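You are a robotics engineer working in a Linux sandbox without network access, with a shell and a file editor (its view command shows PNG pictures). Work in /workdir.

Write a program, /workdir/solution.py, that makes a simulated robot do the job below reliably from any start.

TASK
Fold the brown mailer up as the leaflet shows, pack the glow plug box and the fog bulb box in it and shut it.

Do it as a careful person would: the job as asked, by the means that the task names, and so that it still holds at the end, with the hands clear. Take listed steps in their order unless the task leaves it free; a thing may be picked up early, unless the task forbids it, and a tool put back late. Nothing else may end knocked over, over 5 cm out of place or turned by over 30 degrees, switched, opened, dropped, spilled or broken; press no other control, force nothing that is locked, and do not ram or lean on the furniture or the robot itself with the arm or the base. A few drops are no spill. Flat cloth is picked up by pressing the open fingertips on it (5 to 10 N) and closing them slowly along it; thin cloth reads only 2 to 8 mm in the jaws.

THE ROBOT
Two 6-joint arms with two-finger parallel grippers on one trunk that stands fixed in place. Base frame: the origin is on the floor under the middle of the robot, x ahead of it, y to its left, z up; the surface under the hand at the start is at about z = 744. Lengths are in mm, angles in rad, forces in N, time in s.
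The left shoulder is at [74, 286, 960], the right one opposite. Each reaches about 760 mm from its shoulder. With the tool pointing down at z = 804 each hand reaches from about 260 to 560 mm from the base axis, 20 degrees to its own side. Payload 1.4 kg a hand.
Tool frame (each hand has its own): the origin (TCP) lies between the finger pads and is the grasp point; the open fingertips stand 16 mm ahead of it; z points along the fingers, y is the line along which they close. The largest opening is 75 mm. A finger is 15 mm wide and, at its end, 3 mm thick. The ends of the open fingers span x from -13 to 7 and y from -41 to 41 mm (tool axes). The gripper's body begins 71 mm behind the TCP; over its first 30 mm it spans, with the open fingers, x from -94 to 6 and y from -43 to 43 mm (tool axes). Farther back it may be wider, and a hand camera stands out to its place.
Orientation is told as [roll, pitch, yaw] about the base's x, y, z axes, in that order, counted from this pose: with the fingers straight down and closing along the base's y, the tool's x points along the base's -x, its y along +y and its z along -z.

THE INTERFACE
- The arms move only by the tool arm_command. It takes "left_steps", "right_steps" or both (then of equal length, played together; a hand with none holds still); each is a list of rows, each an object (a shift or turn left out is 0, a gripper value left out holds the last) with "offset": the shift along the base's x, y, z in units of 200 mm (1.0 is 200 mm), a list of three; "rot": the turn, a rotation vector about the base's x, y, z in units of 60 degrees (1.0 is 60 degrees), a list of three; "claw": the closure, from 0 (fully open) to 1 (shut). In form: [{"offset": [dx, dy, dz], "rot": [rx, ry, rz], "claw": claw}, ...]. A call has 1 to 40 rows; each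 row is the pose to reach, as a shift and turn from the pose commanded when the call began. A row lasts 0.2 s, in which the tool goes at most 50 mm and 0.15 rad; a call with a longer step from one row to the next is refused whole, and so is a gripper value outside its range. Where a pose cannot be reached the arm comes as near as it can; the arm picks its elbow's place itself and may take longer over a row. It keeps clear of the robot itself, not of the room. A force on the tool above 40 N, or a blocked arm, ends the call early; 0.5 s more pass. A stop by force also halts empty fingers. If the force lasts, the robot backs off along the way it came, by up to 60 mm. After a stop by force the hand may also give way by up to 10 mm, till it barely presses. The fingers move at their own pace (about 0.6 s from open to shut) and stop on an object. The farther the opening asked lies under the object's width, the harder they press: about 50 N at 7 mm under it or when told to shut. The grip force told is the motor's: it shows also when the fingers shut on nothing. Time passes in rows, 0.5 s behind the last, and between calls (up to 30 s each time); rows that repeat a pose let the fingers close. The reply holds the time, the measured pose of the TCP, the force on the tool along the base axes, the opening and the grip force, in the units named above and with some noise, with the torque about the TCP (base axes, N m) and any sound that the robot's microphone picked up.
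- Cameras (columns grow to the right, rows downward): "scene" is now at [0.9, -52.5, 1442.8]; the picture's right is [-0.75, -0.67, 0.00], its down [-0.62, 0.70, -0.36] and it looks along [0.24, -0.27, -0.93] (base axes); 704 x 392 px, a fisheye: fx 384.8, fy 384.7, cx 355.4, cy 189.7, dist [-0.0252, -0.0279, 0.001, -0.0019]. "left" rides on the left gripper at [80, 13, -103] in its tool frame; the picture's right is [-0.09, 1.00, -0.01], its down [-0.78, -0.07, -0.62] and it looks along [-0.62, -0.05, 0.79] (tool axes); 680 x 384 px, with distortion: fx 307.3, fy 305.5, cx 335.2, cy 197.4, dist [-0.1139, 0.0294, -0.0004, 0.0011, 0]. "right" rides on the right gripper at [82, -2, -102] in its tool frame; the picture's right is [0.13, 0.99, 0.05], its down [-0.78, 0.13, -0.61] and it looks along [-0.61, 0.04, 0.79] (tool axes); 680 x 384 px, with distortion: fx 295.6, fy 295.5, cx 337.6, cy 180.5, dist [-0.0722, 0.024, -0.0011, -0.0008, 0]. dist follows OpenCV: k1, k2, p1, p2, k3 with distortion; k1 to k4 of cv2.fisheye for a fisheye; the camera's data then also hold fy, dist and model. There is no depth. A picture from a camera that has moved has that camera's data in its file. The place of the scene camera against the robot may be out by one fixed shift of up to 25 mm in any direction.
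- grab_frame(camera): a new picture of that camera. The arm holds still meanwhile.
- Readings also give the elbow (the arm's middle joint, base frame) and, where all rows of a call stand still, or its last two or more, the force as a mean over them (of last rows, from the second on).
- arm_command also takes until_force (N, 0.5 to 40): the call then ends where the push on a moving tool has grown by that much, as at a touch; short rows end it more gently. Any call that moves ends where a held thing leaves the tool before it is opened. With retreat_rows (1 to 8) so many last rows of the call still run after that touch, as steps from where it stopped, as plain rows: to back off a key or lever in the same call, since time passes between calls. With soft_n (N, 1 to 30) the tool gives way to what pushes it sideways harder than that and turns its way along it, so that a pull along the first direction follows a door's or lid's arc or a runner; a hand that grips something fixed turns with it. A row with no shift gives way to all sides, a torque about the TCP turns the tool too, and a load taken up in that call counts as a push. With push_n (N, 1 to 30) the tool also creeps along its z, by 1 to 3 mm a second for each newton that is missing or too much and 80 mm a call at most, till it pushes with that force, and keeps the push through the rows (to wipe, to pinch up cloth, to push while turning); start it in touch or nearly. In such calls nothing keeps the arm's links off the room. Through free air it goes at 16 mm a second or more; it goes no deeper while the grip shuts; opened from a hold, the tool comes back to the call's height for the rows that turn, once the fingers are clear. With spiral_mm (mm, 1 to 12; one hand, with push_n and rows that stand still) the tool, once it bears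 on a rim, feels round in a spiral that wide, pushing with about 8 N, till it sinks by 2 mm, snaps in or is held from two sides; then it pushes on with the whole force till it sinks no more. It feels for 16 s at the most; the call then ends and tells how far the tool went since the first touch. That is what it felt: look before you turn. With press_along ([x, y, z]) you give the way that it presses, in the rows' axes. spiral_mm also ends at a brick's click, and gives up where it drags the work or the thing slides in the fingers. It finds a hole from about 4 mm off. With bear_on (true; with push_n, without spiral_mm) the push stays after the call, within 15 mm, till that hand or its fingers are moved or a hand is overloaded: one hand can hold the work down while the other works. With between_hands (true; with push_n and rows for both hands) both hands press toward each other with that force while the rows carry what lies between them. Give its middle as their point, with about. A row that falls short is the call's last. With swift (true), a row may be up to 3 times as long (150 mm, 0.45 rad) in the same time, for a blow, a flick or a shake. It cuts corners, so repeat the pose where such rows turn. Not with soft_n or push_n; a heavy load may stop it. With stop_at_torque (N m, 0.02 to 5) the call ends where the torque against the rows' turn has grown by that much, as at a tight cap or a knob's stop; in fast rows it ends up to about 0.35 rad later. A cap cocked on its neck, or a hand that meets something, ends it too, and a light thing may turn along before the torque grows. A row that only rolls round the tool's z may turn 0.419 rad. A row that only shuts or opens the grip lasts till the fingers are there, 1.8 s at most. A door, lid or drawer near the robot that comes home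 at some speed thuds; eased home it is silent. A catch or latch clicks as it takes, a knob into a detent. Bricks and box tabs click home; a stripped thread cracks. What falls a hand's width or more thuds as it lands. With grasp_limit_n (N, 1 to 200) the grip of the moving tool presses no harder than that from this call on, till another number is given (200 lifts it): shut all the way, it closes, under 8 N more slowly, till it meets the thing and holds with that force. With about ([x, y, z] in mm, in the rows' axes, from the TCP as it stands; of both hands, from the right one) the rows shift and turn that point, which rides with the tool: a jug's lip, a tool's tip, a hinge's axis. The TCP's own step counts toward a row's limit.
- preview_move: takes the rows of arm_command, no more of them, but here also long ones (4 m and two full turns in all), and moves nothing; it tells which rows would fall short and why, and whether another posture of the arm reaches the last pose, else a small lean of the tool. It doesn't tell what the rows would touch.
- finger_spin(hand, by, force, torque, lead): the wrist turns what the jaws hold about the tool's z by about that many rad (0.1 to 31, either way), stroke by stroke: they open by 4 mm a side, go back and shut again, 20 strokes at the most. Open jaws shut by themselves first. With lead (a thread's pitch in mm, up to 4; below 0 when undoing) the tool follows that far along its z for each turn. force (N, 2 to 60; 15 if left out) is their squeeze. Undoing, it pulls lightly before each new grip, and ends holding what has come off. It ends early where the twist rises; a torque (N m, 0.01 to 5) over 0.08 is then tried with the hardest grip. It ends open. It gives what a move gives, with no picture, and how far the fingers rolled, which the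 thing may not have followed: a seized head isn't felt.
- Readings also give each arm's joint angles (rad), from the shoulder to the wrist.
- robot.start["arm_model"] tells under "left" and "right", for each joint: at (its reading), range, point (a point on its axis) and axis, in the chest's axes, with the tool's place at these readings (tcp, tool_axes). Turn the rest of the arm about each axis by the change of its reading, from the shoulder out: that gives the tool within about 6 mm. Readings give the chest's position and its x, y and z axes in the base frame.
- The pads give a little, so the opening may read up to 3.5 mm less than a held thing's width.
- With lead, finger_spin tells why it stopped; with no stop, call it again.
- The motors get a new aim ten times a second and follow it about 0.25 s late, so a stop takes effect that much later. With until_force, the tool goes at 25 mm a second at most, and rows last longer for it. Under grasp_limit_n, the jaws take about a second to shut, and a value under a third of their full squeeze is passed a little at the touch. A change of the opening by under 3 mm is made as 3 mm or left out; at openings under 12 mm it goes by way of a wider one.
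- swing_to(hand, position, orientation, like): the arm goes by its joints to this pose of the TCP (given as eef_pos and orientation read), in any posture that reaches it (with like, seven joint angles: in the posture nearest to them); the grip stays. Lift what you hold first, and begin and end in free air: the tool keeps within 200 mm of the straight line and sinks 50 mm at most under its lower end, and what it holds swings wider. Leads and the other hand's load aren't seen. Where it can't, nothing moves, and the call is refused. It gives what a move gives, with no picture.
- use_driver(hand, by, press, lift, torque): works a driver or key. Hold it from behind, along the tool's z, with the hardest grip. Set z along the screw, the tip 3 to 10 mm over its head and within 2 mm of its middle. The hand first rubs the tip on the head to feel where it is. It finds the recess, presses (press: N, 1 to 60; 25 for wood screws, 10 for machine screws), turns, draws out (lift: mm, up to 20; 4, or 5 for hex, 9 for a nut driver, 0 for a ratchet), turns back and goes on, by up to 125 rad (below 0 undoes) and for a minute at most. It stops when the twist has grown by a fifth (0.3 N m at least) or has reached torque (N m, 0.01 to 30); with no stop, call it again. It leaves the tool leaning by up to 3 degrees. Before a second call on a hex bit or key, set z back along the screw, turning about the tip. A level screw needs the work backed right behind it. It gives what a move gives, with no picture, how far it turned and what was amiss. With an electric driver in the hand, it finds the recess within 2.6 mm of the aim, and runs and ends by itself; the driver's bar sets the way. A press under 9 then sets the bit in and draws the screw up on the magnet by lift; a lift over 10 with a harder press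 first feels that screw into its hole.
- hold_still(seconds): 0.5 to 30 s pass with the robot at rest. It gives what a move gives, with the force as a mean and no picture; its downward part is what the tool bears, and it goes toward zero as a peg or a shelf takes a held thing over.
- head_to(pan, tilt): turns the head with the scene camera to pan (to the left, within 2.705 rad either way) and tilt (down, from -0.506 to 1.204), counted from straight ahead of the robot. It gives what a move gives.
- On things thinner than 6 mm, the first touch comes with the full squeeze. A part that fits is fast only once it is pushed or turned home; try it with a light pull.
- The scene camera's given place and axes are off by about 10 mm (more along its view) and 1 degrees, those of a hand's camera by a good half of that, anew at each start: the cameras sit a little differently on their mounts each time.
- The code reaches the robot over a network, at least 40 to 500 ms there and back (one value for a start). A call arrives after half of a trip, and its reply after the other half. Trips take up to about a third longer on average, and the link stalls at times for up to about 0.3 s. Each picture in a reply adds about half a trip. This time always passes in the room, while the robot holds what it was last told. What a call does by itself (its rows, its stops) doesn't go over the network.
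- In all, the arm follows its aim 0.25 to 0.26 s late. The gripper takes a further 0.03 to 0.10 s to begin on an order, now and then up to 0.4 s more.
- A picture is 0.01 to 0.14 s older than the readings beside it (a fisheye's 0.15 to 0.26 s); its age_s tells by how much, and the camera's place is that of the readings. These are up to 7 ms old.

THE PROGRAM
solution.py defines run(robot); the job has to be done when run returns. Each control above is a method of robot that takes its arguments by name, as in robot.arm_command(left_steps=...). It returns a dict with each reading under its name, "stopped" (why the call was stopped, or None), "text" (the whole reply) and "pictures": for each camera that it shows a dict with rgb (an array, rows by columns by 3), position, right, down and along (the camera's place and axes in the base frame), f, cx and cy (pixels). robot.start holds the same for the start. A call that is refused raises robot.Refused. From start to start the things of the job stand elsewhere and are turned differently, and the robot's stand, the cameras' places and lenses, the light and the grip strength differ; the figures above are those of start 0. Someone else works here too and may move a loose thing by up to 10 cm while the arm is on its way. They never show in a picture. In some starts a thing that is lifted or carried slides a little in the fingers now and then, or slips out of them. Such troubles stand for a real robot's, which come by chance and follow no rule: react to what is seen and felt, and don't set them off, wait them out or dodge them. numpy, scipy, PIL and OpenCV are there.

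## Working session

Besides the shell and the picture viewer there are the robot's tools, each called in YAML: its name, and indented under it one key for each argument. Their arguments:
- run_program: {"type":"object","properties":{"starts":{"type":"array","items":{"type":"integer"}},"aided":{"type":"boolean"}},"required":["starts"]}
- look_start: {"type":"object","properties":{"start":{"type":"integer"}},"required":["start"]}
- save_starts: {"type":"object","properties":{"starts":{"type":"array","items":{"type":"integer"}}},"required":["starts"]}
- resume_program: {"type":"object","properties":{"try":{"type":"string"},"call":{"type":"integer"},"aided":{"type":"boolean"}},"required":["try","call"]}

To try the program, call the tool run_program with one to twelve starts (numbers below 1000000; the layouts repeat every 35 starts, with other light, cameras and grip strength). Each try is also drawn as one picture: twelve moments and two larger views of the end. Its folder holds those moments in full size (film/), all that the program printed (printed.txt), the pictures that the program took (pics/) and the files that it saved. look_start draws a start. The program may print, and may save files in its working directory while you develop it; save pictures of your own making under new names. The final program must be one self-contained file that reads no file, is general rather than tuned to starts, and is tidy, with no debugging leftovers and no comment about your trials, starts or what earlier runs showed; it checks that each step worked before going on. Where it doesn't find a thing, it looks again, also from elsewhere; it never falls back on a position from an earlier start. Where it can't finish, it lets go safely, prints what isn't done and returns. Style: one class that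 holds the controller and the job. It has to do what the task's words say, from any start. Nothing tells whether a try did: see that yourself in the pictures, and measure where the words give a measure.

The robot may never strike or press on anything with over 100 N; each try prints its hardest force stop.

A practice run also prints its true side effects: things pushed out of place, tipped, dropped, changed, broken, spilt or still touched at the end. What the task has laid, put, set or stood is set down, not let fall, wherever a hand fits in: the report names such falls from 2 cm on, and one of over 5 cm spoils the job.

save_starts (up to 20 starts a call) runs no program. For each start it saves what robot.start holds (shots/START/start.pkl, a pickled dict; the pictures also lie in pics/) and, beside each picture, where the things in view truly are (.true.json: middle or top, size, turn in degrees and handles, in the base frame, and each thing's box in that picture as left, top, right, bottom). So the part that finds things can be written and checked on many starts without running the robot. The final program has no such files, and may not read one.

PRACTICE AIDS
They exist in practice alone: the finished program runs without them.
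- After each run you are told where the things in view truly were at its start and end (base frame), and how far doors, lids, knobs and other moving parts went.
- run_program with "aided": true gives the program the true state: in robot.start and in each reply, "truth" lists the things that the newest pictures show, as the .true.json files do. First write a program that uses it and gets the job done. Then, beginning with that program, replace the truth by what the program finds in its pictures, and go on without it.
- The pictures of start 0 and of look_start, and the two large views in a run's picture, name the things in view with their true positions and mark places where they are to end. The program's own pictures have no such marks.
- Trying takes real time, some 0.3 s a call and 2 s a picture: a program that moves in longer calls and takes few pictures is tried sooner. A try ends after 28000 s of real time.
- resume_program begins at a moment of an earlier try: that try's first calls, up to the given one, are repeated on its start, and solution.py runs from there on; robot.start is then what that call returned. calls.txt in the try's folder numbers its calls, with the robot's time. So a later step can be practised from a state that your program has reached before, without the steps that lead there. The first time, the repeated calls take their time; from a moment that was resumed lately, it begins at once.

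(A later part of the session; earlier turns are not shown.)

```bash
cd /workdir && cat src/a_head.py src/b_motion.py
```

```text
"""Folds a flat mailer up, packs the glow plug box and the fog bulb box in it and shuts it.

Lengths are in mm and angles in degrees, except for joints and rotation vectors (rad). A pose is a
4 x 4 matrix; a hand's pose is that of the middle between its fingertips. The mailer's frame lies on
the table under the middle of its floor, with x toward the lid and y to the left.
"""
import cv2
import numpy as np
from scipy.ndimage import gaussian_filter1d, map_coordinates
from scipy.optimize import least_squares
from scipy.spatial.transform import Rotation

inv = np.linalg.inv
norm = np.linalg.norm

# ---------------------------------------------------------------------------------------- the robot
SIDE = {'left': 1, 'right': -1}
OTHER = {'left': 'right', 'right': 'left'}
DOWN = np.diag([-1., 1., -1.])
TIP_AHEAD = 16.                           # from the TCP to the fingertips
WRIST_TO_TIP = np.array([44, 0, 182.3])
UPPER_ARM, FOREARM, FOREARM_BEND, WRIST_DROP = 264., np.hypot(245, 60), np.arctan2(60, 245), 74.
JOINT_LOW = np.array([-2.58, -1.536, .035, -1.536, -1.536, -2.059])
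JOINT_HIGH = np.array([2.58, 2.059, 3.054, 1.536, 1.536, 2.059])
JOINT_STIFFNESS = np.array([250, 280, 280, 14, 11, 10]) * 1e3    # N mm a rad
OPEN = 75.
FINGER_CORNERS = np.array([[5.5, -38.7, 0], [5.5, 38.7, 0]])   # what a hand's camera sees foremost
# How far an arm's readings may be out: shift, turn, six joints, shift and turn of its camera.
ARM_DOUBT = np.r_[[6] * 3, [.012] * 3, .012, .006, .008, [.04] * 3, [6] * 3, [.01] * 3]

# --------------------------------------------------------------------------------------- the mailer
CARD = 3.                                 # thickness
# The left half of each panel on the flat blank: parent, hinge (axis across it, place), outline.
HALF_PANELS = {
    'floor': (None, None, [(-56.5, 0), (-56.5, 98), (56.5, 98), (56.5, 0)]),
    'front': ('floor', (0, -56.5), [(-98.5, 0), (-101.7, 7.8), (-109.5, 11), (-109.5, 95.5),
                                    (-56.5, 95.5), (-56.5, 0)]),
    'back': ('floor', (0, 56.5), [(56.5, 0), (56.5, 95.5), (109.5, 95.5), (109.5, 0)]),
    'lid': ('back', (0, 109.5), [(109.5, 0), (109.5, 88), (220, 88), (220, 0)]),
    'flap': ('lid', (0, 220), [(220, 0), (220, 83.2), (249, 83.2), (257, 79.5), (263.5, 73),
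                               (267, 64), (267, 0)]),
    'front ear': ('front', (1, 94.7), [(-108, 95), (-106, 123), (-92, 148.2), (-63.5, 148.2),
                                       (-59.5, 144), (-59.5, 95)]),
    'back ear': ('back', (1, 94.7), [(59.5, 95), (59.5, 144), (63.5, 148.2), (92, 148.2),
                                     (106, 123), (108, 95)]),
    'outer': ('floor', (1, 98), [(-58, 98), (-58, 151.5), (58, 151.5), (58, 98)]),
    'top': ('outer', (1, 151.5), [(-54, 151.5), (-53.7, 158), (53.7, 158), (54, 151.5)]),
    'inner': ('top', (1, 158), [(-53.7, 158), (-51, 209.7), (-40.5, 209.7), (-38.5, 212.5),
                                (-21, 212.5), (-19, 209.7), (19, 209.7), (21, 212.5), (38.5, 212.5),
                                (40.5, 209.7), (51, 209.7), (53.7, 158)]),
    'wing': ('lid', (1, 86.7), [(112.5, 87), (113.5, 95), (117, 102), (123.5, 110), (133, 117.3),
                                (144, 124), (158, 131.5), (197.5, 131.5), (212.5, 87)]),
}


class Failure(Exception):
    """A step could not be done."""


# ----------------------------------------------------------------------------------------- geometry
def turn(vector):
    return Rotation.from_rotvec(vector).as_matrix()


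def pose(place=(0, 0, 0), axes=np.eye(3), point=(0, 0, 0)):
    """The pose with these axes that has its own point at the place."""
    result = np.eye(4)
    result[:3, :3] = axes
    result[:3, 3] = np.asarray(place, float) - axes @ np.asarray(point, float)
    return result


def from_vector(vector):
    return pose(vector[:3], turn(vector[3:6]))


def to_vector(frame):
    return np.r_[frame[:3, 3], Rotation.from_matrix(frame[:3, :3]).as_rotvec()]


def flat_pose(x, y, z, yaw):
    return pose((x, y, z), turn([0, 0, np.radians(yaw)]))


def yaw_of(frame):
    return np.degrees(np.arctan2(frame[1, 0], frame[0, 0]))


def carry(frame, points):
    return np.asarray(points, float) @ frame[:3, :3].T + frame[:3, 3]


def sin(angle):
    return np.sin(np.radians(angle))


def cos(angle):
    return np.cos(np.radians(angle))


def aim(yaw=0., tilt=0., toward=0.):
    """A hand's axes: pointing down, turned by yaw, then tilted to point toward a bearing."""
    lean = np.radians(tilt) * np.array([sin(toward), -cos(toward), 0])
    return turn(lean) @ turn([0, 0, np.radians(yaw)]) @ DOWN


def pitched(axes, pitch):
    """These axes swung to point farther ahead."""
    return turn([0, -np.radians(pitch), 0]) @ axes


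def between(start, end, share):
    twist = Rotation.from_matrix(end[:3, :3] @ start[:3, :3].T).as_rotvec()
    return pose(start[:3, 3] + share * (end - start)[:3, 3], turn(share * twist) @ start[:3, :3])


def joints_for(hand, tip):
    """The joint angles for a pose, and their least room to a limit (below 0 if out of reach)."""
    axes = tip[:3, :3]
    wrist = tip[:3, 3] - axes @ WRIST_TO_TIP - [60, 300 * SIDE[hand], 960]
    bearing = np.arctan2(wrist[1], wrist[0])
    pitch, sway, roll = Rotation.from_matrix(turn([0, 0, -bearing]) @ axes @ DOWN).as_euler('YXZ')
    out = np.hypot(wrist[0], wrist[1]) - 20 + WRIST_DROP * np.sin(pitch)
    up = wrist[2] + WRIST_DROP * np.cos(pitch)
    stretch = (out ** 2 + up ** 2 - UPPER_ARM ** 2 - FOREARM ** 2) / (2 * UPPER_ARM * FOREARM)
    bend = np.arccos(np.clip(stretch, -1, 1))
    shoulder = np.arctan2(out, up) - np.arctan2(FOREARM * np.sin(bend), UPPER_ARM + FOREARM * np.cos(bend))
    elbow = bend + FOREARM_BEND
    joints = np.array([bearing, shoulder, elbow, pitch + np.pi - shoulder - elbow, sway, roll])
    room = min((joints - JOINT_LOW).min(), (JOINT_HIGH - joints).min(), bend - .15 - max(stretch - 1, 0))
    return joints, room


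def pose_for(hand, joints):
    bearing, shoulder, elbow, wrist, sway, roll = joints
    pitch, forearm = shoulder + elbow + wrist - np.pi, shoulder + elbow - FOREARM_BEND
    out = 20 + UPPER_ARM * np.sin(shoulder) + FOREARM * np.sin(forearm) - WRIST_DROP * np.sin(pitch)
    up = UPPER_ARM * np.cos(shoulder) + FOREARM * np.cos(forearm) - WRIST_DROP * np.cos(pitch)
    axes = turn([0, 0, bearing]) @ Rotation.from_euler('YXZ', [pitch, sway, roll]).as_matrix() @ DOWN
    place = (60 + out * np.cos(bearing), 300 * SIDE[hand] + out * np.sin(bearing), 960 + up)
    return pose(place, axes, -WRIST_TO_TIP)


def whole_panels():
    """name -> (parent, point on the hinge, axis that folds it up, outline running clockwise)"""
    panels = {}
    for name, (parent, hinge, half) in HALF_PANELS.items():
        left = np.array(half, float)
        right = left[::-1] * [1, -1]
        across, place = hinge or (0, 1)
        if across == 0:
            panels[name] = (parent, np.array([place, 0, CARD / 2]), np.array([0, -np.sign(place), 0]),
                            np.vstack([left, right[1:-1]]))
            continue
        for side, sign in SIDE.items():
            panels[f'{side} {name}'] = (parent if parent in panels else f'{side} {parent}',
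                                        np.array([0, sign * place, CARD / 2]), np.array([sign, 0, 0]),
                                        left if sign > 0 else right)
    return panels


PANELS = whole_panels()


def panel_poses(folds):
    """Where the points of each panel of the flat blank get to when the creases are at these angles."""
    poses = {None: np.eye(4)}
    for name, (parent, point, axis, _) in PANELS.items():
        poses[name] = poses[parent] @ pose(point, turn(np.radians(folds.get(name, 0)) * axis), point)
    return poses


def on_panel(name, point, *angles):
    """Where a point of a (left) panel is with the creases from the floor out to it at these angles."""
    chain = [name if name in PANELS else 'left ' + name]
    while PANELS[chain[0]][0] != 'floor':
        chain.insert(0, PANELS[chain[0]][0])
    return carry(panel_poses(dict(zip(chain, angles)))[chain[-1]], point)


def blank_rim(step=4.):
    """Points along the flat blank's upper edge and the outward direction at each."""
    outlines = [panel[3].astype(np.float32) for panel in PANELS.values()]
    rim = []
    for outline in outlines:
        for a, b in zip(outline, np.roll(outline, -1, 0)):
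            count = int(norm(b - a) / step)
            out = np.array([a[1] - b[1], b[0] - a[0]]) / norm(b - a)
            for point in a + np.outer((np.arange(count) + .5) / max(count, 1), b - a):
                if all(cv2.pointPolygonTest(other, tuple(point + 5 * out), True) < -3 for other in outlines):
                    rim.append([*point, CARD, *out, 0])
    return np.hsplit(np.array(rim), 2)


RIM, RIM_OUT = blank_rim()


# ----------------------------------------------------------------------------------------- pictures
def stated_camera(picture):
    axes = np.array([picture['right'], picture['down'], picture['along']]).T
    u, _, v = np.linalg.svd(axes)
    return pose(picture['position'], u @ v)


def project(picture, camera, points):
    """Pixels of points; NaN for those far outside the lens's field."""
    seen = carry(inv(camera), points)
    depth = np.where(np.hypot(seen[..., 0], seen[..., 1]) < 1.9 * seen[..., 2], seen[..., 2], np.nan)
    x, y, k = seen[..., 0] / depth, seen[..., 1] / depth, picture['dist']
    r2 = x * x + y * y + 1e-18
    if picture['model'] == 'fisheye':
        angle = np.arctan(np.sqrt(r2))
        scale = angle * np.polyval([*k[::-1], 1], angle ** 2) / np.sqrt(r2)
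        x, y = x * scale, y * scale
    else:
        scale = np.polyval([k[4], k[1], k[0], 1], r2)
        x, y = (x * scale + 2 * k[2] * x * y + k[3] * (r2 + 2 * x * x),
                y * scale + 2 * k[3] * x * y + k[2] * (r2 + 2 * y * y))
    return np.stack([picture['f'] * x + picture['cx'], picture['fy'] * y + picture['cy']], -1)


def sample(image, pixels):
    pixels = np.nan_to_num(pixels, nan=-9.)
    return map_coordinates(image, [pixels[..., 1], pixels[..., 0]], order=1, cval=np.nan)


def warmth_and_light(picture):
    """Per pixel, how far the colour leans from blue toward brown and yellow, and how bright it is."""
    rgb = cv2.GaussianBlur(picture['rgb'].astype(np.float32), (0, 0), .8)
    return np.log((rgb[..., 0] + .5 * rgb[..., 1] + 12) / (1.5 * rgb[..., 2] + 12)), rgb.mean(2)


def register_on_blank(picture, camera, reach=70):
    """Moves a camera (in the mailer's frame) till the flat blank's edge lies as in its picture.

    Gives the camera and the number of edge points that agree."""
    warmth, light = warmth_and_light(picture)
    inside, outside = (project(picture, camera, RIM + way * RIM_OUT) for way in (-25, 40))
    values = np.array([[sample(image, pixels) for image in (warmth, light)] for pixels in (inside, outside)])
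    on, off = (part[:, np.isfinite(part[0])] for part in values)
    if on.shape[1] < 60:
        return camera, 0
    card = np.median(on[:, on[1] > .7 * np.percentile(on[1], 85)], 1)
    off = off[:, (off[1] > .35 * card[1]) & (off[0] < card[0] - .12)]
    if off.shape[1] < 20:
        return camera, 0
    table = np.median(off, 1)
    dark = cv2.morphologyEx(np.uint8(light < .55 * table[1]), cv2.MORPH_OPEN, np.ones((9, 9)))
    hidden = cv2.dilate(dark, np.ones((5, 5))) > 0
    coarse = np.where(hidden, np.nan, 20. * (warmth > (card[0] + table[0]) / 2) * (light > .5 * card[1]))
    fine = np.where(hidden, np.nan, picture['rgb'] @ np.array([1, .3, -.6]))
    doubt, change = np.array([15, 15, 15, .08, .08, .08]), np.zeros(6)
    for span in [s for s in (70, 50, 35, 25, 15, 10, 6, 4, 3, 3) if s <= reach]:
        rough = span > 6
        view = camera @ from_vector(change * doubt)
        pixels = project(picture, view, RIM)
        along = project(picture, view, RIM + np.cross([0, 0, 1], RIM_OUT)) - pixels
        out = np.c_[-along[:, 1], along[:, 0]] / norm(along, axis=1)[:, None]
        steps = np.arange(-span - 4, span + 4.01, 1 if rough else .25)
        profiles = sample(coarse if rough else fine, pixels[:, None] + steps[:, None] * out[:, None])
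        drop = np.nan_to_num(-gaussian_filter1d(profiles, 2 if rough else 3, order=1, truncate=2.5))
        drop[:, abs(steps) > span] = 0
        offset = steps[(drop * np.exp(-.5 * rough * (steps / span) ** 2)).argmax(1)]
        found = (drop.max(1) > 1.5) & (abs(offset) < span)
        slopes = np.array([((project(picture, view @ from_vector(1e-3 * doubt * unit), RIM) - pixels) * out)
                           .sum(1)[found] / 1e-3 for unit in np.eye(6)]).T
        step, misses = robust_step(np.nan_to_num(slopes), offset[found], change, max(span / 6, .5), 6 if rough else 1)
        change += step
    return camera @ from_vector(change * doubt), int((abs(misses) < 1).sum())


def robust_step(slopes, offsets, change, scale, redundancy=1.):
    """One step of a fit that ignores stray offsets and draws the change toward zero."""
    step = np.zeros(len(change))
    for width in (3, 3, 3, 1, 1, 1, 1, 1):
        weighted = slopes.T / (1 + ((offsets - slopes @ step) / (scale * width)) ** 2) / (scale ** 2 * redundancy)
        step = np.linalg.solve(weighted @ slopes + np.eye(len(change)), weighted @ offsets - change)
    return step, offsets - slopes @ step


def find_fingertip(brightest, near):
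    """The foremost pixel of the dark finger near a pixel; the fingers point up in the picture."""
    size, zoom = 80, 4
    patch = cv2.getRectSubPix(brightest, (size, size), tuple(near))
    patch = cv2.resize(patch, None, fx=zoom, fy=zoom, interpolation=cv2.INTER_CUBIC)
    dark = np.uint8(patch < (np.percentile(patch, 2) + np.percentile(patch, 55)) / 2)
    labels = cv2.connectedComponents(cv2.morphologyEx(dark, cv2.MORPH_OPEN, np.ones((5, 5))))[1]
    rows, columns = np.nonzero(labels == 1 + np.bincount(labels[-1], minlength=2)[1:].argmax())
    tip = np.array([columns[rows < rows.min() + zoom].mean(), rows.min() - .5])
    return near + (tip + .5) / zoom - size / 2


class MailerJob:
    """The controller of the two arms and the job that they do."""

    def __init__(self, robot):
        self.robot = robot
        self.reading = robot.start
        self.arm_error = {hand: np.zeros(len(ARM_DOUBT)) for hand in SIDE}
        self.mount = {hand: inv(self.read_pose(hand)) @ stated_camera(robot.start['pictures'][hand])
                      for hand in SIDE}
        self.ordered = {hand: self.read_pose(hand) for hand in SIDE}
        self.opening = {hand: OPEN for hand in SIDE}
        self.mailer = pose((400, 0, 742))     # till it is seen, a frame over the table to move the hands in
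        self.folds = {}
        self.scene_camera = None

    # ------------------------------------------------------------------------------------- motion
    def read_pose(self, hand):
        axes = Rotation.from_euler('xyz', self.reading[hand + '_orientation']).as_matrix() @ DOWN
        return pose(self.reading[hand + '_eef_pos'], axes, (0, 0, -TIP_AHEAD))

    @staticmethod
    def corrected(hand, read, error):
        """Where a hand truly is when it reads this pose."""
        tip = pose_for(hand, joints_for(hand, read)[0] + error[6:12])
        return pose(tip[:3, 3] + error[:3], turn(error[3:6]) @ tip[:3, :3])

    def as_read(self, hand, tip):
        """What a hand reads when it is at this pose in the mailer's frame, and its joints' room."""
        error, tip = self.arm_error[hand], self.mailer @ tip
        joints, room = joints_for(hand, pose(tip[:3, 3] - error[:3], turn(-error[3:6]) @ tip[:3, :3]))
        read = pose_for(hand, joints - error[6:12])
        return read, min(room + .06, joints_for(hand, read)[1])

    def where(self, hand):
        """The hand's pose in the mailer's frame."""
        return inv(self.mailer) @ self.corrected(hand, self.read_pose(hand), self.arm_error[hand])

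    def goal(self, hand):
        """The pose last ordered, in the mailer's frame."""
        return inv(self.mailer) @ self.corrected(hand, self.ordered[hand], self.arm_error[hand])

    def within_reach(self, hand, tip, point=(0, 0, 0), room=.03):
        """The pose, leaning about its point away from the shoulder as far as the wrist's range needs."""
        place = carry(tip, point)
        out = place - carry(inv(self.mailer), (60, 300 * SIDE[hand], 0))
        for tilt in range(50):
            leaning = pose(place, aim(0, tilt, np.degrees(np.arctan2(out[1], out[0]))) @ DOWN @ tip[:3, :3], point)
            if self.as_read(hand, leaning)[1] > room:
                return leaning
        return tip

    def station(self, hand, place, axes, opening=0., finger=0, force=None):
        """What to order for a fingertip (-1, 1 or 0 for the middle) to be at a place and push with a force.

        The place's height is that of the tip's lowest corner. The joints are springs, so the force
        comes from ordering them beyond the place."""
        point = np.array([-1.5, finger * opening / 2, 0])
        faces = (0, 3 * finger) if finger else (-opening / 2 - 3, opening / 2 + 3)
        tip = self.within_reach(hand, pose(place, axes, point), point, .05)
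        tip[2, 3] -= min(tip[2, :3] @ (x, y, 0) for x in (-8, 8) for y in faces)
        if force is None:
            return tip, opening
        joints = joints_for(hand, self.mailer @ tip)[0]
        places = np.array([carry(pose_for(hand, joints + nudge), point) for nudge in 1e-4 * np.eye(7, 6)])
        torques = (places[:6] - places[6]) / 1e-4 @ self.mailer[:3, :3] @ force
        return inv(self.mailer) @ pose_for(hand, joints + torques / JOINT_STIFFNESS), opening

    def sided(self, hand, place, axes, opening=0., finger=0, force=None):
        """A station told as for the left hand; the right hand gets its mirror image."""
        flip = np.diag([1, SIDE[hand], 1])
        return self.station(hand, flip @ place, flip @ axes @ flip, opening, finger * SIDE[hand],
                            None if force is None else flip @ force)

    def move(self, paths, pace=45., swing=.14, rest=0, **options):
        """Plays a path for each named hand, all in step, and tells whether they ran to their ends.

        A path is a list of stations in the mailer's frame: poses, or pairs of pose and opening.
        A row goes pace mm and swing rad at most; rest rows of standing still follow."""
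        rows = {hand: [(self.goal(hand), self.opening[hand])] for hand in paths}
        for stations in zip(*paths.values()):
            legs, count = {}, 1
            for hand, station in zip(paths, stations):
                start, was = rows[hand][-1]
                end, opening = station if isinstance(station, tuple) else (station, was)
                step = to_vector(inv(start) @ end)
                count = max(count, int(np.ceil(max(norm(step[:3]) / pace, norm(step[3:]) / swing) - 1e-6)))
                legs[hand] = start, end, was, opening
            for hand, (start, end, was, opening) in legs.items():
                rows[hand] += [(between(start, end, share), was + share * (opening - was))
                               for share in np.arange(1, count + 1) / count]
        rows = {hand: [(self.as_read(hand, self.within_reach(hand, tip))[0], opening)
                       for tip, opening in path[1:] + path[-1:] * rest] for hand, path in rows.items()}
        length = len(next(iter(rows.values())))
        return all(self.play({hand: path[first:first + 40] for hand, path in rows.items()}, options)
                   for first in range(0, length, 40))

    def play(self, rows, options):
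        """One call of the arms."""
        steps = {}
        for hand, path in rows.items():
            start = self.ordered[hand]
            steps[hand + '_steps'] = [
                {'offset': ((read - start)[:3, 3] - TIP_AHEAD * (read - start)[:3, 2]).dot(1 / 200).tolist(),
                 'rot': (to_vector(read @ inv(start))[3:] / np.radians(60)).tolist(),
                 'claw': float(np.clip(1 - opening / OPEN, 0, 1))} for read, opening in path]
        self.reading = self.robot.arm_command(**steps, **options)
        whole = not self.reading['stopped'] and 'out of reach' not in self.reading['text']
        for hand, path in rows.items():
            now = self.read_pose(hand), min(self.reading[hand + '_gripper_width'], OPEN)
            self.ordered[hand], self.opening[hand] = path[-1] if whole else now
        return whole

    def shift(self, hand, by, **options):
        return self.move({hand: [pose(by) @ self.goal(hand)]}, **options)

    def in_room(self, place, axes):
        """A pose given in the robot's base frame, in the mailer's frame."""
        return inv(self.mailer) @ pose(place, axes)

    def park(self, *hands):
        """Takes hands out of the head camera's view of the table."""
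        self.move({hand: [(self.in_room((230, 400 * SIDE[hand], 960), aim(30 * SIDE[hand])), OPEN)]
                   for hand in hands or SIDE})
```

```bash
cd /workdir && cat src/c_calib.py src/d_slide.py src/e_fold.py && cat dev/harness.py dev/build.py && cat tmp/show.sh
```

```text
    # -------------------------------------------------------------- the flat blank as a yardstick
    def picture(self, camera):
        return self.robot.grab_frame(camera=camera)['pictures'][camera]

    def top_view(self, picture, image, cell, height):
        """An image of the head camera laid out on a level plane: rows along x from 0, columns along y from -800."""
        x, y = np.mgrid[0:1000:cell, -800:800:cell]
        return sample(image, project(picture, self.scene_camera, np.stack([x, y, 0 * x + height], -1)))

    def search_blank(self, picture):
        """The flat blank's rough pose in a picture of the head camera, or None."""
        cell, half, height = 5, 60, self.mailer[2, 3]
        warmth, light = (self.top_view(picture, image, cell, height) for image in warmth_and_light(picture))
        middle = np.s_[60:140, 80:240]
        warmth = warmth - np.nanpercentile(warmth[middle], 35)
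        card = np.float32((warmth > .15) & (warmth < .8) & (light > np.nanpercentile(light[middle], 45)))
        card, best = np.pad(card, half), (.6, None)
        for yaw in range(0, 360, 3):
            shape = np.zeros((2 * half + 1, 2 * half + 1), np.float32)
            for *_, outline in PANELS.values():
                corners = outline @ flat_pose(0, 0, 0, yaw)[:2, :2].T / cell + half
                cv2.fillPoly(shape, [np.int32(np.round(16 * corners[:, ::-1]))], 1, shift=4)
            scores = cv2.matchTemplate(card, 2 * shape - cv2.dilate(shape, np.ones((9, 9))), cv2.TM_CCORR)
            row, column = np.unravel_index(scores.argmax(), scores.shape)
            if scores.max() / shape.sum() > best[0]:
                best = scores.max() / shape.sum(), flat_pose(row * cell, column * cell - 800, height, yaw)
        return best[1]

    def find_blank(self):
        """Turns the head till it has the flat blank in view."""
        self.park()
        for pan, tilt in ((0, 1.03), (.3, 1.03), (-.3, 1.03), (0, .8)):
            self.reading = self.robot.head_to(pan=pan, tilt=tilt)
            picture = self.picture('scene')
            self.scene_camera = stated_camera(picture)
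            found = self.search_blank(picture)
            if found is not None:
                self.mailer = found
                return
        raise Failure('the flat mailer is nowhere to be seen')

    def calibrate(self):
        """Looks at the blank from many sides and works out the errors of both arms and all cameras."""
        views = [((330, 130, 130), 0, 0, 0), ((340, 130, 70), 10, 28, 10), ((430, 170, 100), -10, 25, -70),
                 ((400, 200, 60), -10, 45, -80), ((480, 170, 100), -70, 22, -45), ((420, 160, 110), -120, 8, -110),
                 ((390, 230, 80), -90, 20, -90), ((340, 160, 80), -50, 0, 0)]
        middle = carry(self.mailer, (50, 0, 0))
        shift = np.array([np.clip(middle[0] - 450, -70, 20), np.clip(middle[1], -70, 70), middle[2]])
        shots = {hand: [] for hand in SIDE}
        for place, yaw, tilt, toward in views:
            self.move({hand: [self.in_room(shift + np.multiply(place, (1, sign, 1)), aim(sign * yaw, tilt, sign * toward))]
                       for hand, sign in SIDE.items()}, rest=1)
            for hand in SIDE:
                shots[hand].append(self.picture(hand))
        sights, tips = {}, {}
        for hand, pictures in shots.items():
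            fits = [register_on_blank(picture, inv(self.mailer) @ stated_camera(picture)) for picture in pictures]
            sights[hand] = [(stated_camera(picture) @ inv(self.mount[hand]), camera)
                            for picture, (camera, agreeing) in zip(pictures, fits) if agreeing > 80]
            brightest = np.float32(np.max([picture['rgb'][..., 0] for picture in pictures], 0))
            tips[hand] = [find_fingertip(brightest, near)
                          for near in project(pictures[0], self.mount[hand], FINGER_CORNERS)]
        if min(map(len, sights.values())) < 5:
            return False

        def unpack(x):
            return self.mailer @ flat_pose(*x[:4]), dict(zip(SIDE, x[4:].reshape(2, -1) * ARM_DOUBT))

        def misses(x):
            mailer, errors = unpack(x)
            result = []
            for hand, error in errors.items():
                mount = self.mount[hand] @ from_vector(error[12:])
                result += list((project(shots[hand][0], mount, FINGER_CORNERS) - tips[hand]).ravel() / .4)
                for read, camera in sights[hand]:
                    miss = to_vector(mount @ inv(mailer @ camera) @ self.corrected(hand, read, error))
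                    result += list(miss / [.7, .7, .7, .003, .003, .003])
            return np.r_[x[4:], result]

        fit = least_squares(misses, np.zeros(4 + 2 * len(ARM_DOUBT)), loss='soft_l1', f_scale=2.5, max_nfev=25)
        self.mailer, self.arm_error = unpack(fit.x)
        camera, agreeing = self.overview()
        self.scene_camera = self.mailer @ camera
        return agreeing > 200 and np.percentile(abs(fit.fun), 90) < 3

    def overview(self):
        self.park()
        return register_on_blank(self.picture('scene'), inv(self.mailer) @ self.scene_camera, 25)

    # ------------------------------------------------------------------------- sliding the mailer
    def slide(self, spots, target, over=30):
        """Presses shut fingers on spots of the mailer and takes it along to a pose on the table."""
        start, middle = self.mailer, np.mean([(*spot, CARD) for spot in spots.values()], 0)
        twist = yaw_of(inv(start) @ target)
        way = [pose((1 - share) * carry(start, middle) + share * carry(target, middle),
                    turn([0, 0, np.radians(yaw_of(start) + share * twist)]), middle) for share in np.linspace(0, 1, 7)]
        places = {hand: np.array([carry(inv(start) @ frame, (*spot, CARD)) for frame in way])
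                  for hand, spot in spots.items()}

        def at(hand, step, height=0., press=0., drag=0.):
            heading = np.gradient(places[hand], axis=0)[step]
            return self.station(hand, places[hand][step] + (0, 0, height), start[:3, :3].T @ aim(),
                                force=drag * heading / (norm(heading) + .5) - (0, 0, press))

        self.move({hand: [at(hand, 0, over)] for hand in spots})
        self.move({hand: [at(hand, 0, 5), at(hand, 0, 0, 8)] + [at(hand, step, 0, 8, 5) for step in range(len(way))]
                   for hand in spots}, pace=16)
        self.move({hand: [pose((0, 0, rise)) @ self.where(hand) for rise in (0, over)] for hand in spots}, pace=16)
        self.mailer = target

    # ------------------------------------------------------------------------ ways to handle card
    def hold_down(self, hand, spot, axes, force=24., over=110):
        """Presses shut fingers on a spot of the mailer."""
        self.move({hand: [self.sided(hand, (*spot, z), axes) for z in (over, 25)]})
        self.move({hand: [self.sided(hand, (*spot, CARD), axes, force=(0, 0, -push)) for push in (0, 3, force)]}, pace=10)

    def withdraw(self, *hands, over=110):
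        """Takes the load off hands, lifts them and brings them to their sides of the mailer."""
        eased = {hand: self.where(hand) for hand in hands}
        self.move({hand: [eased[hand], pose((0, 0, max(over - eased[hand][2, 3], 1))) @ eased[hand],
                          self.in_room((330, 290 * SIDE[hand], self.mailer[2, 3] + 150), aim(0, 10, 0))]
                   for hand in hands}, pace=35)

    def lift_edge(self, hand, way, pushes, pitches, opening):
        """Sets the outer fingertip on the table beside an edge, and takes the edge along a way by friction."""
        def at(place, force=None, pitch=pitches[0]):
            return self.sided(hand, place, pitched(aim(0, 6, -90), pitch), opening, 1, force)

        beside = way[0] + (0, 8, 0)
        self.move({hand: [at(beside + (0, 0, z)) for z in (80, 15)]})
        self.move({hand: [at(beside), at(beside, (0, 0, -4))]}, pace=8, rest=1)
        self.move({hand: [at(way[0], (0, -7, -4)), at(way[0], (0, -5, -3))]}, pace=8)
        self.move({hand: list(map(at, way, pushes, pitches))[1:]}, pace=8)

    # ------------------------------------------------------------------------ front and back wall
    def raise_front(self):
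        """The wall's crease is too stiff to lift it by its edge, so an ear serves as a handle."""
        hand, ear = 'right', 'right front ear'
        self.hold_down('left', (-22, 50), aim(-36, 27, -105))
        angles = np.arange(0, 61, 10)
        way = [on_panel('front ear', (-80, 148.2, 0), 0, angle) for angle in angles]
        self.lift_edge(hand, way, -4.5 * np.c_[0 * angles, cos(angles), sin(angles)], 0 * angles, 60)
        self.folds[ear] = 25

        def under(angle, depth, push):
            place = on_panel('front ear', (-84, 148.2, 0), 0, angle) - (0, 0, depth)
            return self.sided(hand, place, aim(0, 15, -90), min(60, 105 - angle), 1, (0, -push * cos(angle), 0))

        self.move({hand: [self.sided(hand, place, aim(0, 10, -90), 60, 1) for place in ((-80, 135, 52), (-84, 156, 30), (-84, 156, 6))]
                   + [under(angle, max(15, angle - 58), 2) for angle in (22, 35, 50, 65, 80)]}, pace=10)
        self.folds[ear] = 75
        pitch = np.interp(self.mailer[0, 3], (335, 395), (20, 32))

        def handle(angle, opening=0., pull=0.):
            return self.sided(hand, on_panel('front', (-88, 96, 20), angle), aim(0, pitch - angle, 0), opening,
                              force=(pull * sin(angle), 0, pull * cos(angle)))

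        self.move({hand: [handle(0, 24)]}, pace=10)
        self.move({hand: [handle(0)]}, rest=1)
        self.folds[ear] = 90
        self.move({hand: [handle(angle, pull=4) for angle in (10, 20, 30, 42)] + [handle(28)]}, pace=8)
        self.folds['front'] = 22
        self.move({hand: [handle(28, 24)]}, rest=1)
        self.shift(hand, (0, 0, 55))
        self.folds[ear] = 51

    def push_front(self):
        hand = 'right'

        def behind(angle, push=0., off=(0, 0, 0)):
            tilt = np.interp(angle, (10, 50), (15, 22))
            place = on_panel('front', (-109.5, 66, 0), angle) + 12 * np.array([sin(min(tilt, 90 - angle)), 0, -cos(tilt)])
            axes = aim(0, np.interp(angle, (30, 100), (12, 20)), -90) @ DOWN @ aim(-90, tilt, 0)
            return self.sided(hand, place + off, axes, OPEN, -1, (push, 0, push * cos(angle) / 3))

        start = self.folds['front']
        self.move({hand: [behind(start, off=(-14, 0, z)) for z in (75, 0)]}, pace=30)
        self.move({hand: [behind(angle, np.interp(angle, (30, 70), (7, 4))) for angle in np.linspace(start, 92, 8)]}, pace=8)
        self.folds['front'] = 90
        self.move({hand: [behind(angle, 1.5) for angle in (80, 70, 60, 50)] + [behind(50, off=(-8, 0, 0))]}, pace=6)
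        self.folds['front'] = 53
        self.withdraw(*SIDE)

    def raise_back(self):
        """Lifts the lid, and the back wall with it, by the side of the tuck flap."""
        hand = 'left'
        self.hold_down('right', (-15, 48), aim(5, 28, -75), 20)
        angles = np.r_[0:71:5, 60, 50, 42]
        bends = np.r_[np.minimum(.65 * angles[:-3], 12), 7, 3, 0]
        way = [on_panel('flap', (234, 83, 0), *both) for both in zip(angles, bends)]
        self.lift_edge(hand, way, np.c_[-sin(angles), 0 * angles - 4, 0 * angles], np.maximum(angles + bends - 30, 3), OPEN)
        self.folds['back'] = 70
        self.shift(hand, (0, 30, 0), pace=10)
        self.folds['back'] = 38
        self.withdraw(hand, over=230)
        self.withdraw('right')


# ======================= development harness =======================
import pickle, base64, zlib, copy, traceback, time
np.set_printoptions(precision=1,suppress=True,linewidth=220)
SHORT={'front wall':'F','back wall':'B','lid':'L','tuck flap':'T'}
class Spy:
    def __init__(s,robot):
        s.r=robot; s.start=robot.start; s.Refused=robot.Refused; s.n=N0; s.f=open('log.txt','w'); s.T={}; s.rec=[]; s.states={}; s.job=None; s.fresh=[]; s.take(robot.start)
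    def log(s,*a): print(*a,file=s.f,flush=True)
    def take(s,r):
        s.fresh=[]
        for t in r.get('truth',[]) or []:
            k=t['name'].replace('brown mailer','').strip() or 'M'; s.T[k]=t; s.fresh.append(k)
    def ang(s):
        o=''
        if 'M' in s.fresh:
            m=s.T['M']; d=carry(inv(s.job.mailer),m['centre'])-[0,0,1.5]; o='M(%.0f %.0f %.0f|%.0f/%d) '%(*d,(m['yaw']+90-yaw_of(s.job.mailer)+90)%180-90,m['tilt'])
        return o+' '.join(SHORT.get(k,''.join(w[0] for w in k.split()))+'=%.0f'%s.T[k]['now'] for k in sorted(s.fresh) if abs(s.T[k].get('now',0))>1.5 and (SHOW is None or any(w in k for w in SHOW)))
    def save(s):
        if s.job is not None: s.states[s.n]=pickle.dumps({k:v for k,v in s.job.__dict__.items() if k not in('robot','reading')})
    def __getattr__(s,name):
        fn=getattr(s.r,name)
        def call(**kw):
            s.save(); r=fn(**kw); s.n+=1; s.take(r); j=s.job
            s.rec.append(dict({k:v for k,v in r.items() if k!='pictures'},n=s.n,call=name,cam=kw.get('camera')))
            if name=='arm_command':
                j.reading=r; o=[]
                for h in SIDE:
                    if h+'_steps' in kw:
                        st=kw[h+'_steps'][-1]; a=j.ordered[h]; R=turn(np.array(st['rot'])*np.radians(60))@a[:3,:3]
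                        g=inv(j.mailer)@j.corrected(h,pose(a[:3,3]-16*a[:3,2]+200*np.array(st['offset']),R,(0,0,-16)),j.arm_error[h])
                        o.append('%s(%.0f %.0f %.0f) e(%.1f %.1f %.1f) F(%.0f %.0f %.0f) w%.0f'%(h[0],*g[:3,3],*(j.where(h)-g)[:3,3],*r[h+'_wrist_force'],r[h+'_gripper_width']))
                ex=[l[:150] for l in r['text'].split('\n') if not l.startswith(('left_','right_','chest','head','time_s','left joints','right joints','taken','stops so far'))]
                s.log(s.n,*o,s.ang(),*(['!!']+ex if ex else []))
            return r
        return call
def run(robot):
    spy=Spy(robot)
    if STATE:
        j=Dev.__new__(Dev); j.__dict__.update(pickle.loads(zlib.decompress(base64.b85decode(STATE)))); j.robot=spy; j.reading=robot.start
    else: j=Dev(spy)
    spy.job=j
    global log; log=spy.log
    try: j.main()
    except Exception: spy.log(traceback.format_exc()[-900:])
    finally:
        spy.save(); spy.log('t=',j.reading.get('time_s')); pickle.dump((spy.rec,spy.states),open('rec.pkl','wb'))
SHOW=None
def true_mailer(s):
    T=s.robot.T; piv={'front wall':-56.5,'back wall':56.5,'left outer wall':98j,'right outer wall':-98j}
    a=[complex(*T['M']['centre'][:2])]; b=[0]; th=[]
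    for k in piv:
        if k in s.robot.fresh: a.append(complex(*T[k]['pivot'][:2])); b.append(piv[k]); th.append(complex(*T[k]['axis'][:2])*1j/piv[k]*abs(piv[k]))
    a=np.array(a);b=np.array(b); t=np.angle(((a-a.mean())*np.conj(b-b.mean())).sum()/1e4+np.mean(th)); c=a.mean()-b.mean()*np.exp(1j*t)
    return flat_pose(c.real,c.imag,0,np.degrees(t))
def sync(s):
    if not hasattr(s,'t2w'): s.t2w=s.mailer@inv(true_mailer(s))
    s.mailer=s.t2w@true_mailer(s)
def pics(s,*c):
    for k in c: s.picture({'s':'scene','l':'left','r':'right'}[k])
MailerJob.sync=sync; MailerJob.pics=pics

LONG={k:{'front':'front wall','back':'back wall','flap':'tuck flap'}.get(k,k.replace('outer','outer wall').replace('inner','inner wall').replace('top','wall top').replace('wing','lid wing')) for k in PANELS}
def true_look(s,*a,**k):
    s.picture('scene'); s.sync()
    for k,v in LONG.items():
        if v in s.robot.fresh: s.folds[k]=s.robot.T[v]['now']
    return True
if not hasattr(MailerJob,'look'): MailerJob.look=true_look
# build.py exp.py [try call]  -> solution.py with harness
import sys,glob,pickle,zlib,base64
src=''.join(open(f).read() for f in sorted(glob.glob('/workdir/src/[a-y]_*.py')))
st,n0='',0
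if len(sys.argv)>2:
    n0=int(sys.argv[3]); st=base64.b85encode(zlib.compress(pickle.load(open(f'/workdir/runs/{sys.argv[2]}/rec.pkl','rb'))[1][n0])).decode()
open('/workdir/solution.py','w').write(src+open('/workdir/dev/harness.py').read()+f'STATE={st!r}\nN0={n0}\n'+open(sys.argv[1]).read())
import py_compile; py_compile.compile('/workdir/solution.py',doraise=True)
# show.sh npics [cols scale]
cd /workdir; D=$(ls -dt runs/* | head -1); echo $D; cut -c1-230 $D/log.txt; [ "${1:-0}" -gt 0 ] && python3 tmp/mos.py tmp/a.png ${2:-2} ${3:-1} $(ls $D/pics/*.png | tail -n $1); tail -3 $D/printed.txt
```

```bash
cd /workdir && cat tmp/e.py && cat dev/dry.py && cat tmp/stat.py && cat tmp/e033.py && ls -d */ && ls tries 2>/dev/null | tail -5
```

```text
SHOW=[]
class Dev(MailerJob):
    def main(s):
        h='left'; T=s.robot.T; rng=np.random.default_rng(1)
        W=lambda b,p=(234,83,0):on_panel('flap',p,b,.68*b)
        for i in range(72):
            N,pace,pitch,t,yaw,down=[rng.choice(v) for v in((2,4,6),(3,8,20),(0,5,12),(4,8,12),(-8,0,8),(2,6))]
            if i%6==0:
                s.move({'right':[s.where('right'),pose((0,0,15))@s.where('right')]}); s.sync(); s.hold_down('right',(20,40),aim(5,20,-75),28,25)
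            s.sync(); A=lambda p,F=None:s.station(h,p,pitched(aim(yaw,t,-90),pitch),75,1,F)
            s.move({h:[A((234,92,15))]})
            s.move({h:[A((234,90,0)),A((234,90,0),(0,0,-4)),A((234,90,0),(0,0,-4)),A(W(0),(0,-N-1-down*.6,-down)),A(W(0),(0,-N-1,-down*.7))]},pace=8)
            s.move({h:[A(W(b),(0,-N,0)) for b in (4,8,12)]},pace=pace); a=T['back wall']['now']
            log('R',N,pace,pitch,t,yaw,down,a)
            s.move({h:[A(W(12,(234,95,0)))]})
# offline check: python3 dev/dry.py X yaw "folds-dict" "stmt; stmt"
import sys,glob; sys.path[:0]=['/workdir/dev']
exec(''.join(open(f).read() for f in sorted(glob.glob('/workdir/src/[a-y]_*.py'))))
from scipy.spatial import cKDTree
import traceback
def box(x,y,z,st=7): return np.stack(np.meshgrid(*[np.linspace(a,b,max(2,int(abs(b-a)/st)+1)) for a,b in(x,y,z)]),-1).reshape(-1,3)
def cyl(c,r,z): return np.array([[c[0]+r*cos(a),c[1]+r*sin(a),k] for a in range(0,360,20) for k in np.arange(z[0],z[1],7)])
def parts(w,C={}):
    w=int(w/4)*4
    if w not in C:
        f=[]
        for z in np.arange(0,88,5):
            x0=np.interp(z,[0,20,40,60,75,82],[-10,-18,-32,-52,-75,-94]); t=np.interp(z,[0,20,40,60,80],[2.5,7,15,22,24])
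            for sg in(1,-1): f.append(box((x0,7),(sg*w/2,sg*(w/2+t)),(-z,-z)))
        f=np.vstack(f)
        C[w]=dict(finger=f[f[:,2]<-44],body=box((-94,6),(-43,43),(-87,-117)),wrist=cyl((-44,0),30,(-215,-117)),cam=np.vstack([box((68,100),(-22,22),(-112,-145)),box((0,70),(-8,8),(-130,-150))]))
    return C[w]
J5=box((-25,90),(-30,30),(-28,100),10)
def world(h,T,w):
    d={k:carry(T,v) for k,v in parts(w).items()}; q=joints_for(h,T)[0]; W=T[:3,3]-T[:3,:3]@WRIST_TO_TIP
    d['j5']=carry(pose(W,turn([0,0,q[0]])@turn([0,q[1]+q[2]+q[3]-np.pi,0])),J5); return d
PP={}
for k,(_,_,_,o) in PANELS.items():
    g=box((o[:,0].min(),o[:,0].max()),(o[:,1].min(),o[:,1].max()),(1.5,1.5),5)[::2]; PP[k]=g[[cv2.pointPolygonTest(o.astype('f'),tuple(p[:2]),False)>=0 for p in g]]
class Dry(MailerJob):
    def __init__(s,X,yaw,folds):
        s.mailer=flat_pose(X,0,748,yaw); s.folds=dict(folds); s.arm_error={h:np.zeros(18) for h in SIDE}; s.opening={h:OPEN for h in SIDE}
        s.ordered={h:pose((230,400*g,960),aim(30*g)) for h,g in SIDE.items()}; s.calls=[]
    def read_pose(s,h): return s.ordered[h]
    def station(s,h,p,a,o=0.,f=0,force=None): return MailerJob.station(s,h,p,a,o,f,force if FF else None)
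    def look(s,*a,**k): return True
    def play(s,rows,options):
        fr=[f for f in traceback.extract_stack() if f.name not in('play','move','<genexpr>','shift')][-1]
        n=len(next(iter(rows.values()))); full={h:rows.get(h,[(s.ordered[h],s.opening[h])]*n) for h in SIDE}
        s.calls.append((fr.name,list(rows),full,dict(s.folds),s.mailer))
        for h,p in rows.items(): s.ordered[h],s.opening[h]=p[-1]
        s.reading={'text':'click','stopped':None,**{h+'_gripper_width':max(s.opening[h],2.) for h in SIDE}}
        return True
    def report(s):
        for i,(name,hands,rows,f0,M) in enumerate(s.calls):
            f1=s.calls[i+1][3] if i+1<len(s.calls) else s.folds; n=len(rows['left']); bad={}
            def note(key,v,lim,k):
                if v<lim and v<bad.get(key,(99,))[0]: bad[key]=(v,k)
            for k in sorted({*range(0,n,2),n-1}):
                for h in hands: note(h[0]+' room',100*joints_for(h,rows[h][k][0])[1],5,k)
                if FF: continue
                W={h:world(h,*rows[h][k]) for h in SIDE}; u=(k+1)/n
                P=panel_poses({p:(1-u)*f0.get(p,0)+u*f1.get(p,0) for p in PANELS}); names=[p for p in PP for _ in PP[p]]
                tree=cKDTree(np.vstack([carry(M@P[p],PP[p]) for p in PP]))
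                note('hands',cKDTree(np.vstack(list(W['left'].values()))).query(np.vstack(list(W['right'].values())),distance_upper_bound=40)[0].min(),28,k)
                for h in SIDE:
                    for part,pts in W[h].items():
                        d,j=tree.query(pts,distance_upper_bound=15)
                        if d.min()<15: note(f'{h[0]}.{part}~{names[j[d.argmin()]]}',d.min(),10,k)
                        note(f'{h[0]}.{part}~beam',norm(np.maximum(0,np.maximum(pts-[156,360,920],[-100,-360,860]-pts)),axis=1).min(),15,k)
                        note(f'{h[0]}.{part}~table',pts[:,2].min()-748,12,k)
            if bad: print('FF'*FF,i,name,'; '.join(f'{k} {v:.0f}@{r}/{n}' for k,(v,r) in bad.items()))
if __name__=='__main__':
  for X in map(float,sys.argv[1].split(',')):
    print('X',X)
    for FF in (0,1):
        s=Dry(X,float(sys.argv[2]),eval(sys.argv[3])); exec(sys.argv[4]); s.report()
import sys,glob,os,numpy as np
D=max(glob.glob('runs/*'),key=os.path.getmtime); R=np.array([[float(x) for x in l.split()[1:]] for l in open(D+'/log.txt') if l.startswith('R ')]); ok=R[:,-1]>float(sys.argv[1])
print(D,''.join('01'[int(o)] for o in ok),ok.mean())
for j,n in enumerate(sys.argv[2:]): print(n,*['%g:%d/%d'%(v,ok[R[:,j]==v].sum(),(R[:,j]==v).sum()) for v in np.unique(R[:,j])])
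print([l[-150:] for l in open(D+'/log.txt') if '!!' in l or 'Error' in l][:3])
SHOW=['back','lid','wing','flap']
class Dev(MailerJob):
    def HOLD(s,z,F=None): return s.station('right',(-5,-30,z),aim(80,14,45),force=F)
    def A(s,p,F=None,t=8,w=75,pitch=8): return s.station('left',p,turn([0,-np.radians(pitch),0])@aim(0,t,-90),w,1,F)
    def main(s):
        h='left'; s.sync()
        def pr(): log('   A',carry(s.where(h),(-1.5,s.opening[h]/2,0)))
        s.move({k:[s.where(k),pose((0,0,70))@s.where(k)] for k in SIDE})
        s.move({h:[s.A((234,92,80))]})
        s.move({h:[s.A((234,92,50)),s.A((234,92,20))],'right':[s.HOLD(100),s.HOLD(25)]},rest=2); s.pics('l')
        s.move({h:[s.A((234,92,0)),s.A((234,92,0),(0,0,-4))],'right':[s.HOLD(2),s.HOLD(2,(0,0,-28))]},pace=8,rest=1); pr()
        s.move({h:[s.A((234,83,0),(0,-7,-4)),s.A((234,83,0),(0,-5,-3))]},pace=8); pr()
        W=lambda b,l,p=(234,83,0):on_panel('flap',{'back':b,'lid':l},p)
        for f in ((5,3),(12,8),(22,12),(34,15)):
            s.move({h:[s.A(W(*f),(-sin(f[0]),-5,0),pitch=8+.5*sum(f))]},pace=8); pr(); log(W(*f))
            if s.robot.T['back wall']['now']<f[0]/3: return
        s.pics('l')
        s.move({h:[s.A(W(22,3),(0,-3,0),pitch=20),s.A(W(18,0),(0,4,0),pitch=20)]},pace=8)
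        def PEG(b,l,F=1,y=85,dz=0):
            R=aim(0,55,-90); p=W(b,l,(234,y,-8))+[0,0,dz]+18*R[:,2]
            return s.station(h,p,R,force=F*np.array([-1.5*sin(b),-2*(b<70),1.5*cos(b)]))
        s.move({h:[PEG(18,0,0,130,30),PEG(10,0,0,115),PEG(10,0,0,88)]},pace=20); s.pics('l')
        for b in (25,50,75,100):
            s.move({h:[PEG(t,min(16,t-10)) for t in np.linspace(max(b-25,10),b,5)[1:]]},pace=14)
        s.pics('l','s')
        s.move({h:[PEG(t,l,0) for t,l in ((90,8),(80,4),(65,0),(50,0),(42,0))]},pace=14)
__pycache__/
dev/
pics/
runs/
shots/
src/
start0/
tmp/
```

```bash
cd /workdir
cut -c1-200 runs/038_start10/log.txt | sed -n 1,30p
```

```text
76 l(29 130 120) e(-2.0 -1.2 -0.1) F(-3 0 0) w0 r(28 -130 120) e(3.5 2.0 0.8) F(-3 -2 -0) w0 M(-8 -1 2|-0/0) 
77 l(89 120 33) e(-5.5 -0.8 1.9) F(-2 -0 1) w0 r(-31 -120 33) e(-9.7 -1.5 1.4) F(2 1 -1) w0 M(-8 -1 2|-0/0) 
78 l(53 136 0) e(15.2 -7.3 2.9) F(6 1 14) w0 r(42 -141 -3) e(-25.8 4.1 5.8) F(-7 -1 9) w0 M(7 -9 2|12/0) 
79 l(68 128 33) e(0.9 -0.4 -3.6) F(1 0 -1) w0 r(16 -137 33) e(1.4 0.8 -3.8) F(0 0 -1) w0 M(7 -9 2|12/0) 
80 l(125 266 150) e(-1.0 1.0 -1.2) F(3 0 -0) w0 r(-199 -215 150) e(-2.2 0.9 -1.2) F(2 0 1) w0 M(-7 5 2|-3/0) 
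82 l(-23 51 27) e(-1.6 7.3 -0.1) F(0 1 0) w0 M(-9 1 2|-0/0) 
83 l(-13 95 -21) e(-12.5 -33.6 20.9) F(1 2 28) w0 M(-9 1 2|-0/0) 
84 r(-81 -126 18) e(-5.9 -0.5 3.0) F(-0 -0 1) w60 M(-9 1 2|-0/0) 
85 r(-80 -126 1) e(-2.5 -1.2 2.0) F(0 -1 4) w60 M(-9 1 2|-0/0) 
86 r(-82 -99 4) e(-1.3 -19.2 -0.4) F(2 -5 5) w60 M(-9 1 2|-0/0) 
87 r(-80 -84 49) e(-2.2 -10.6 -1.8) F(2 -3 1) w60 M(-9 1 2|-0/0) rfe=54
88 r(-86 -92 36) e(0.5 -1.5 -0.4) F(2 -0 0) w25 M(-9 1 2|-0/0) rfe=73
89 r(-89 -96 23) e(-13.9 1.4 -4.9) F(1 -1 -1) w25 M(-9 1 2|-0/0) rfe=77
90 r(-89 -96 23) e(-3.9 0.2 -1.9) F(1 0 -0) w2 M(-9 1 2|-0/0) rfe=90
91 r(-77 -96 33) e(-1.5 -1.2 2.6) F(2 -0 8) w2 M(-6 1 2|2/0) F=28 rfe=90
92 r(-77 -96 33) e(-1.7 -0.5 1.5) F(1 -1 1) w24 M(-6 1 2|2/0) F=16 rfe=78
93 r(-77 -96 88) e(4.1 -0.3 -4.4) F(0 0 -1) w24 M(-6 1 2|2/0) F=16 rfe=50
95 r(-83 -70 15) e(-7.3 -1.7 -0.2) F(-1 0 1) w75 M(-9 1 2|0/0) F=16 rfe=50
96 r(-1 -73 71) e(-21.9 -1.4 -9.8) F(-7 -4 2) w75 M(-1 4 2|4/0) F=75 rfe=50
97 r(-60 -71 46) e(-1.5 0.3 -2.1) F(2 1 -2) w75 M(-1 4 2|4/0) F=36 rfe=50
98 l(115 265 150) e(-1.0 -3.0 -2.9) F(0 -0 -2) w0 r(-197 -224 150) e(2.8 -0.7 -0.3) F(-2 0 -1) w75 M(-1 4 2|4/0) F=36 rfe=50
100 r(-16 -48 27) e(-6.8 0.0 2.7) F(-1 0 1) w0 M(-8 2 2|0/0) F=36 rfe=50
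101 r(-21 -74 -21) e(0.9 23.1 22.6) F(1 0 25) w0 M(-8 2 2|0/0) F=36 rfe=50
102 l(232 54 20) e(-1.9 5.0 1.9) F(0 0 0) w75 M(-8 2 2|0/0) F=36 rfe=50
103 l(233 54 1) e(-0.6 2.4 3.4) F(1 0 5) w75 M(-8 2 2|0/0) F=36 rfe=50
104 l(236 23 7) e(-3.2 17.4 -0.6) F(0 4 6) w75 M(-8 0 2|-1/0) F=36 rfe=50
105 l(93 28 183) e(-3.7 1.4 -4.2) F(2 -2 -1) w75 M(-7 -0 2|-2/0) F=36 rfe=50
106 l(186 27 129) e(2.8 -1.2 1.9) F(-4 0 -2) w75 M(-7 -0 2|-2/0) F=36 rfe=50
107 l(186 57 129) e(-2.1 1.9 -2.6) F(3 -1 -0) w75 M(-7 -0 2|-2/0) F=36 rfe=50
108 l(126 254 150) e(-2.3 2.2 -0.6) F(2 -1 0) w75 M(-7 -0 2|-2/0) F=36 rfe=50
```

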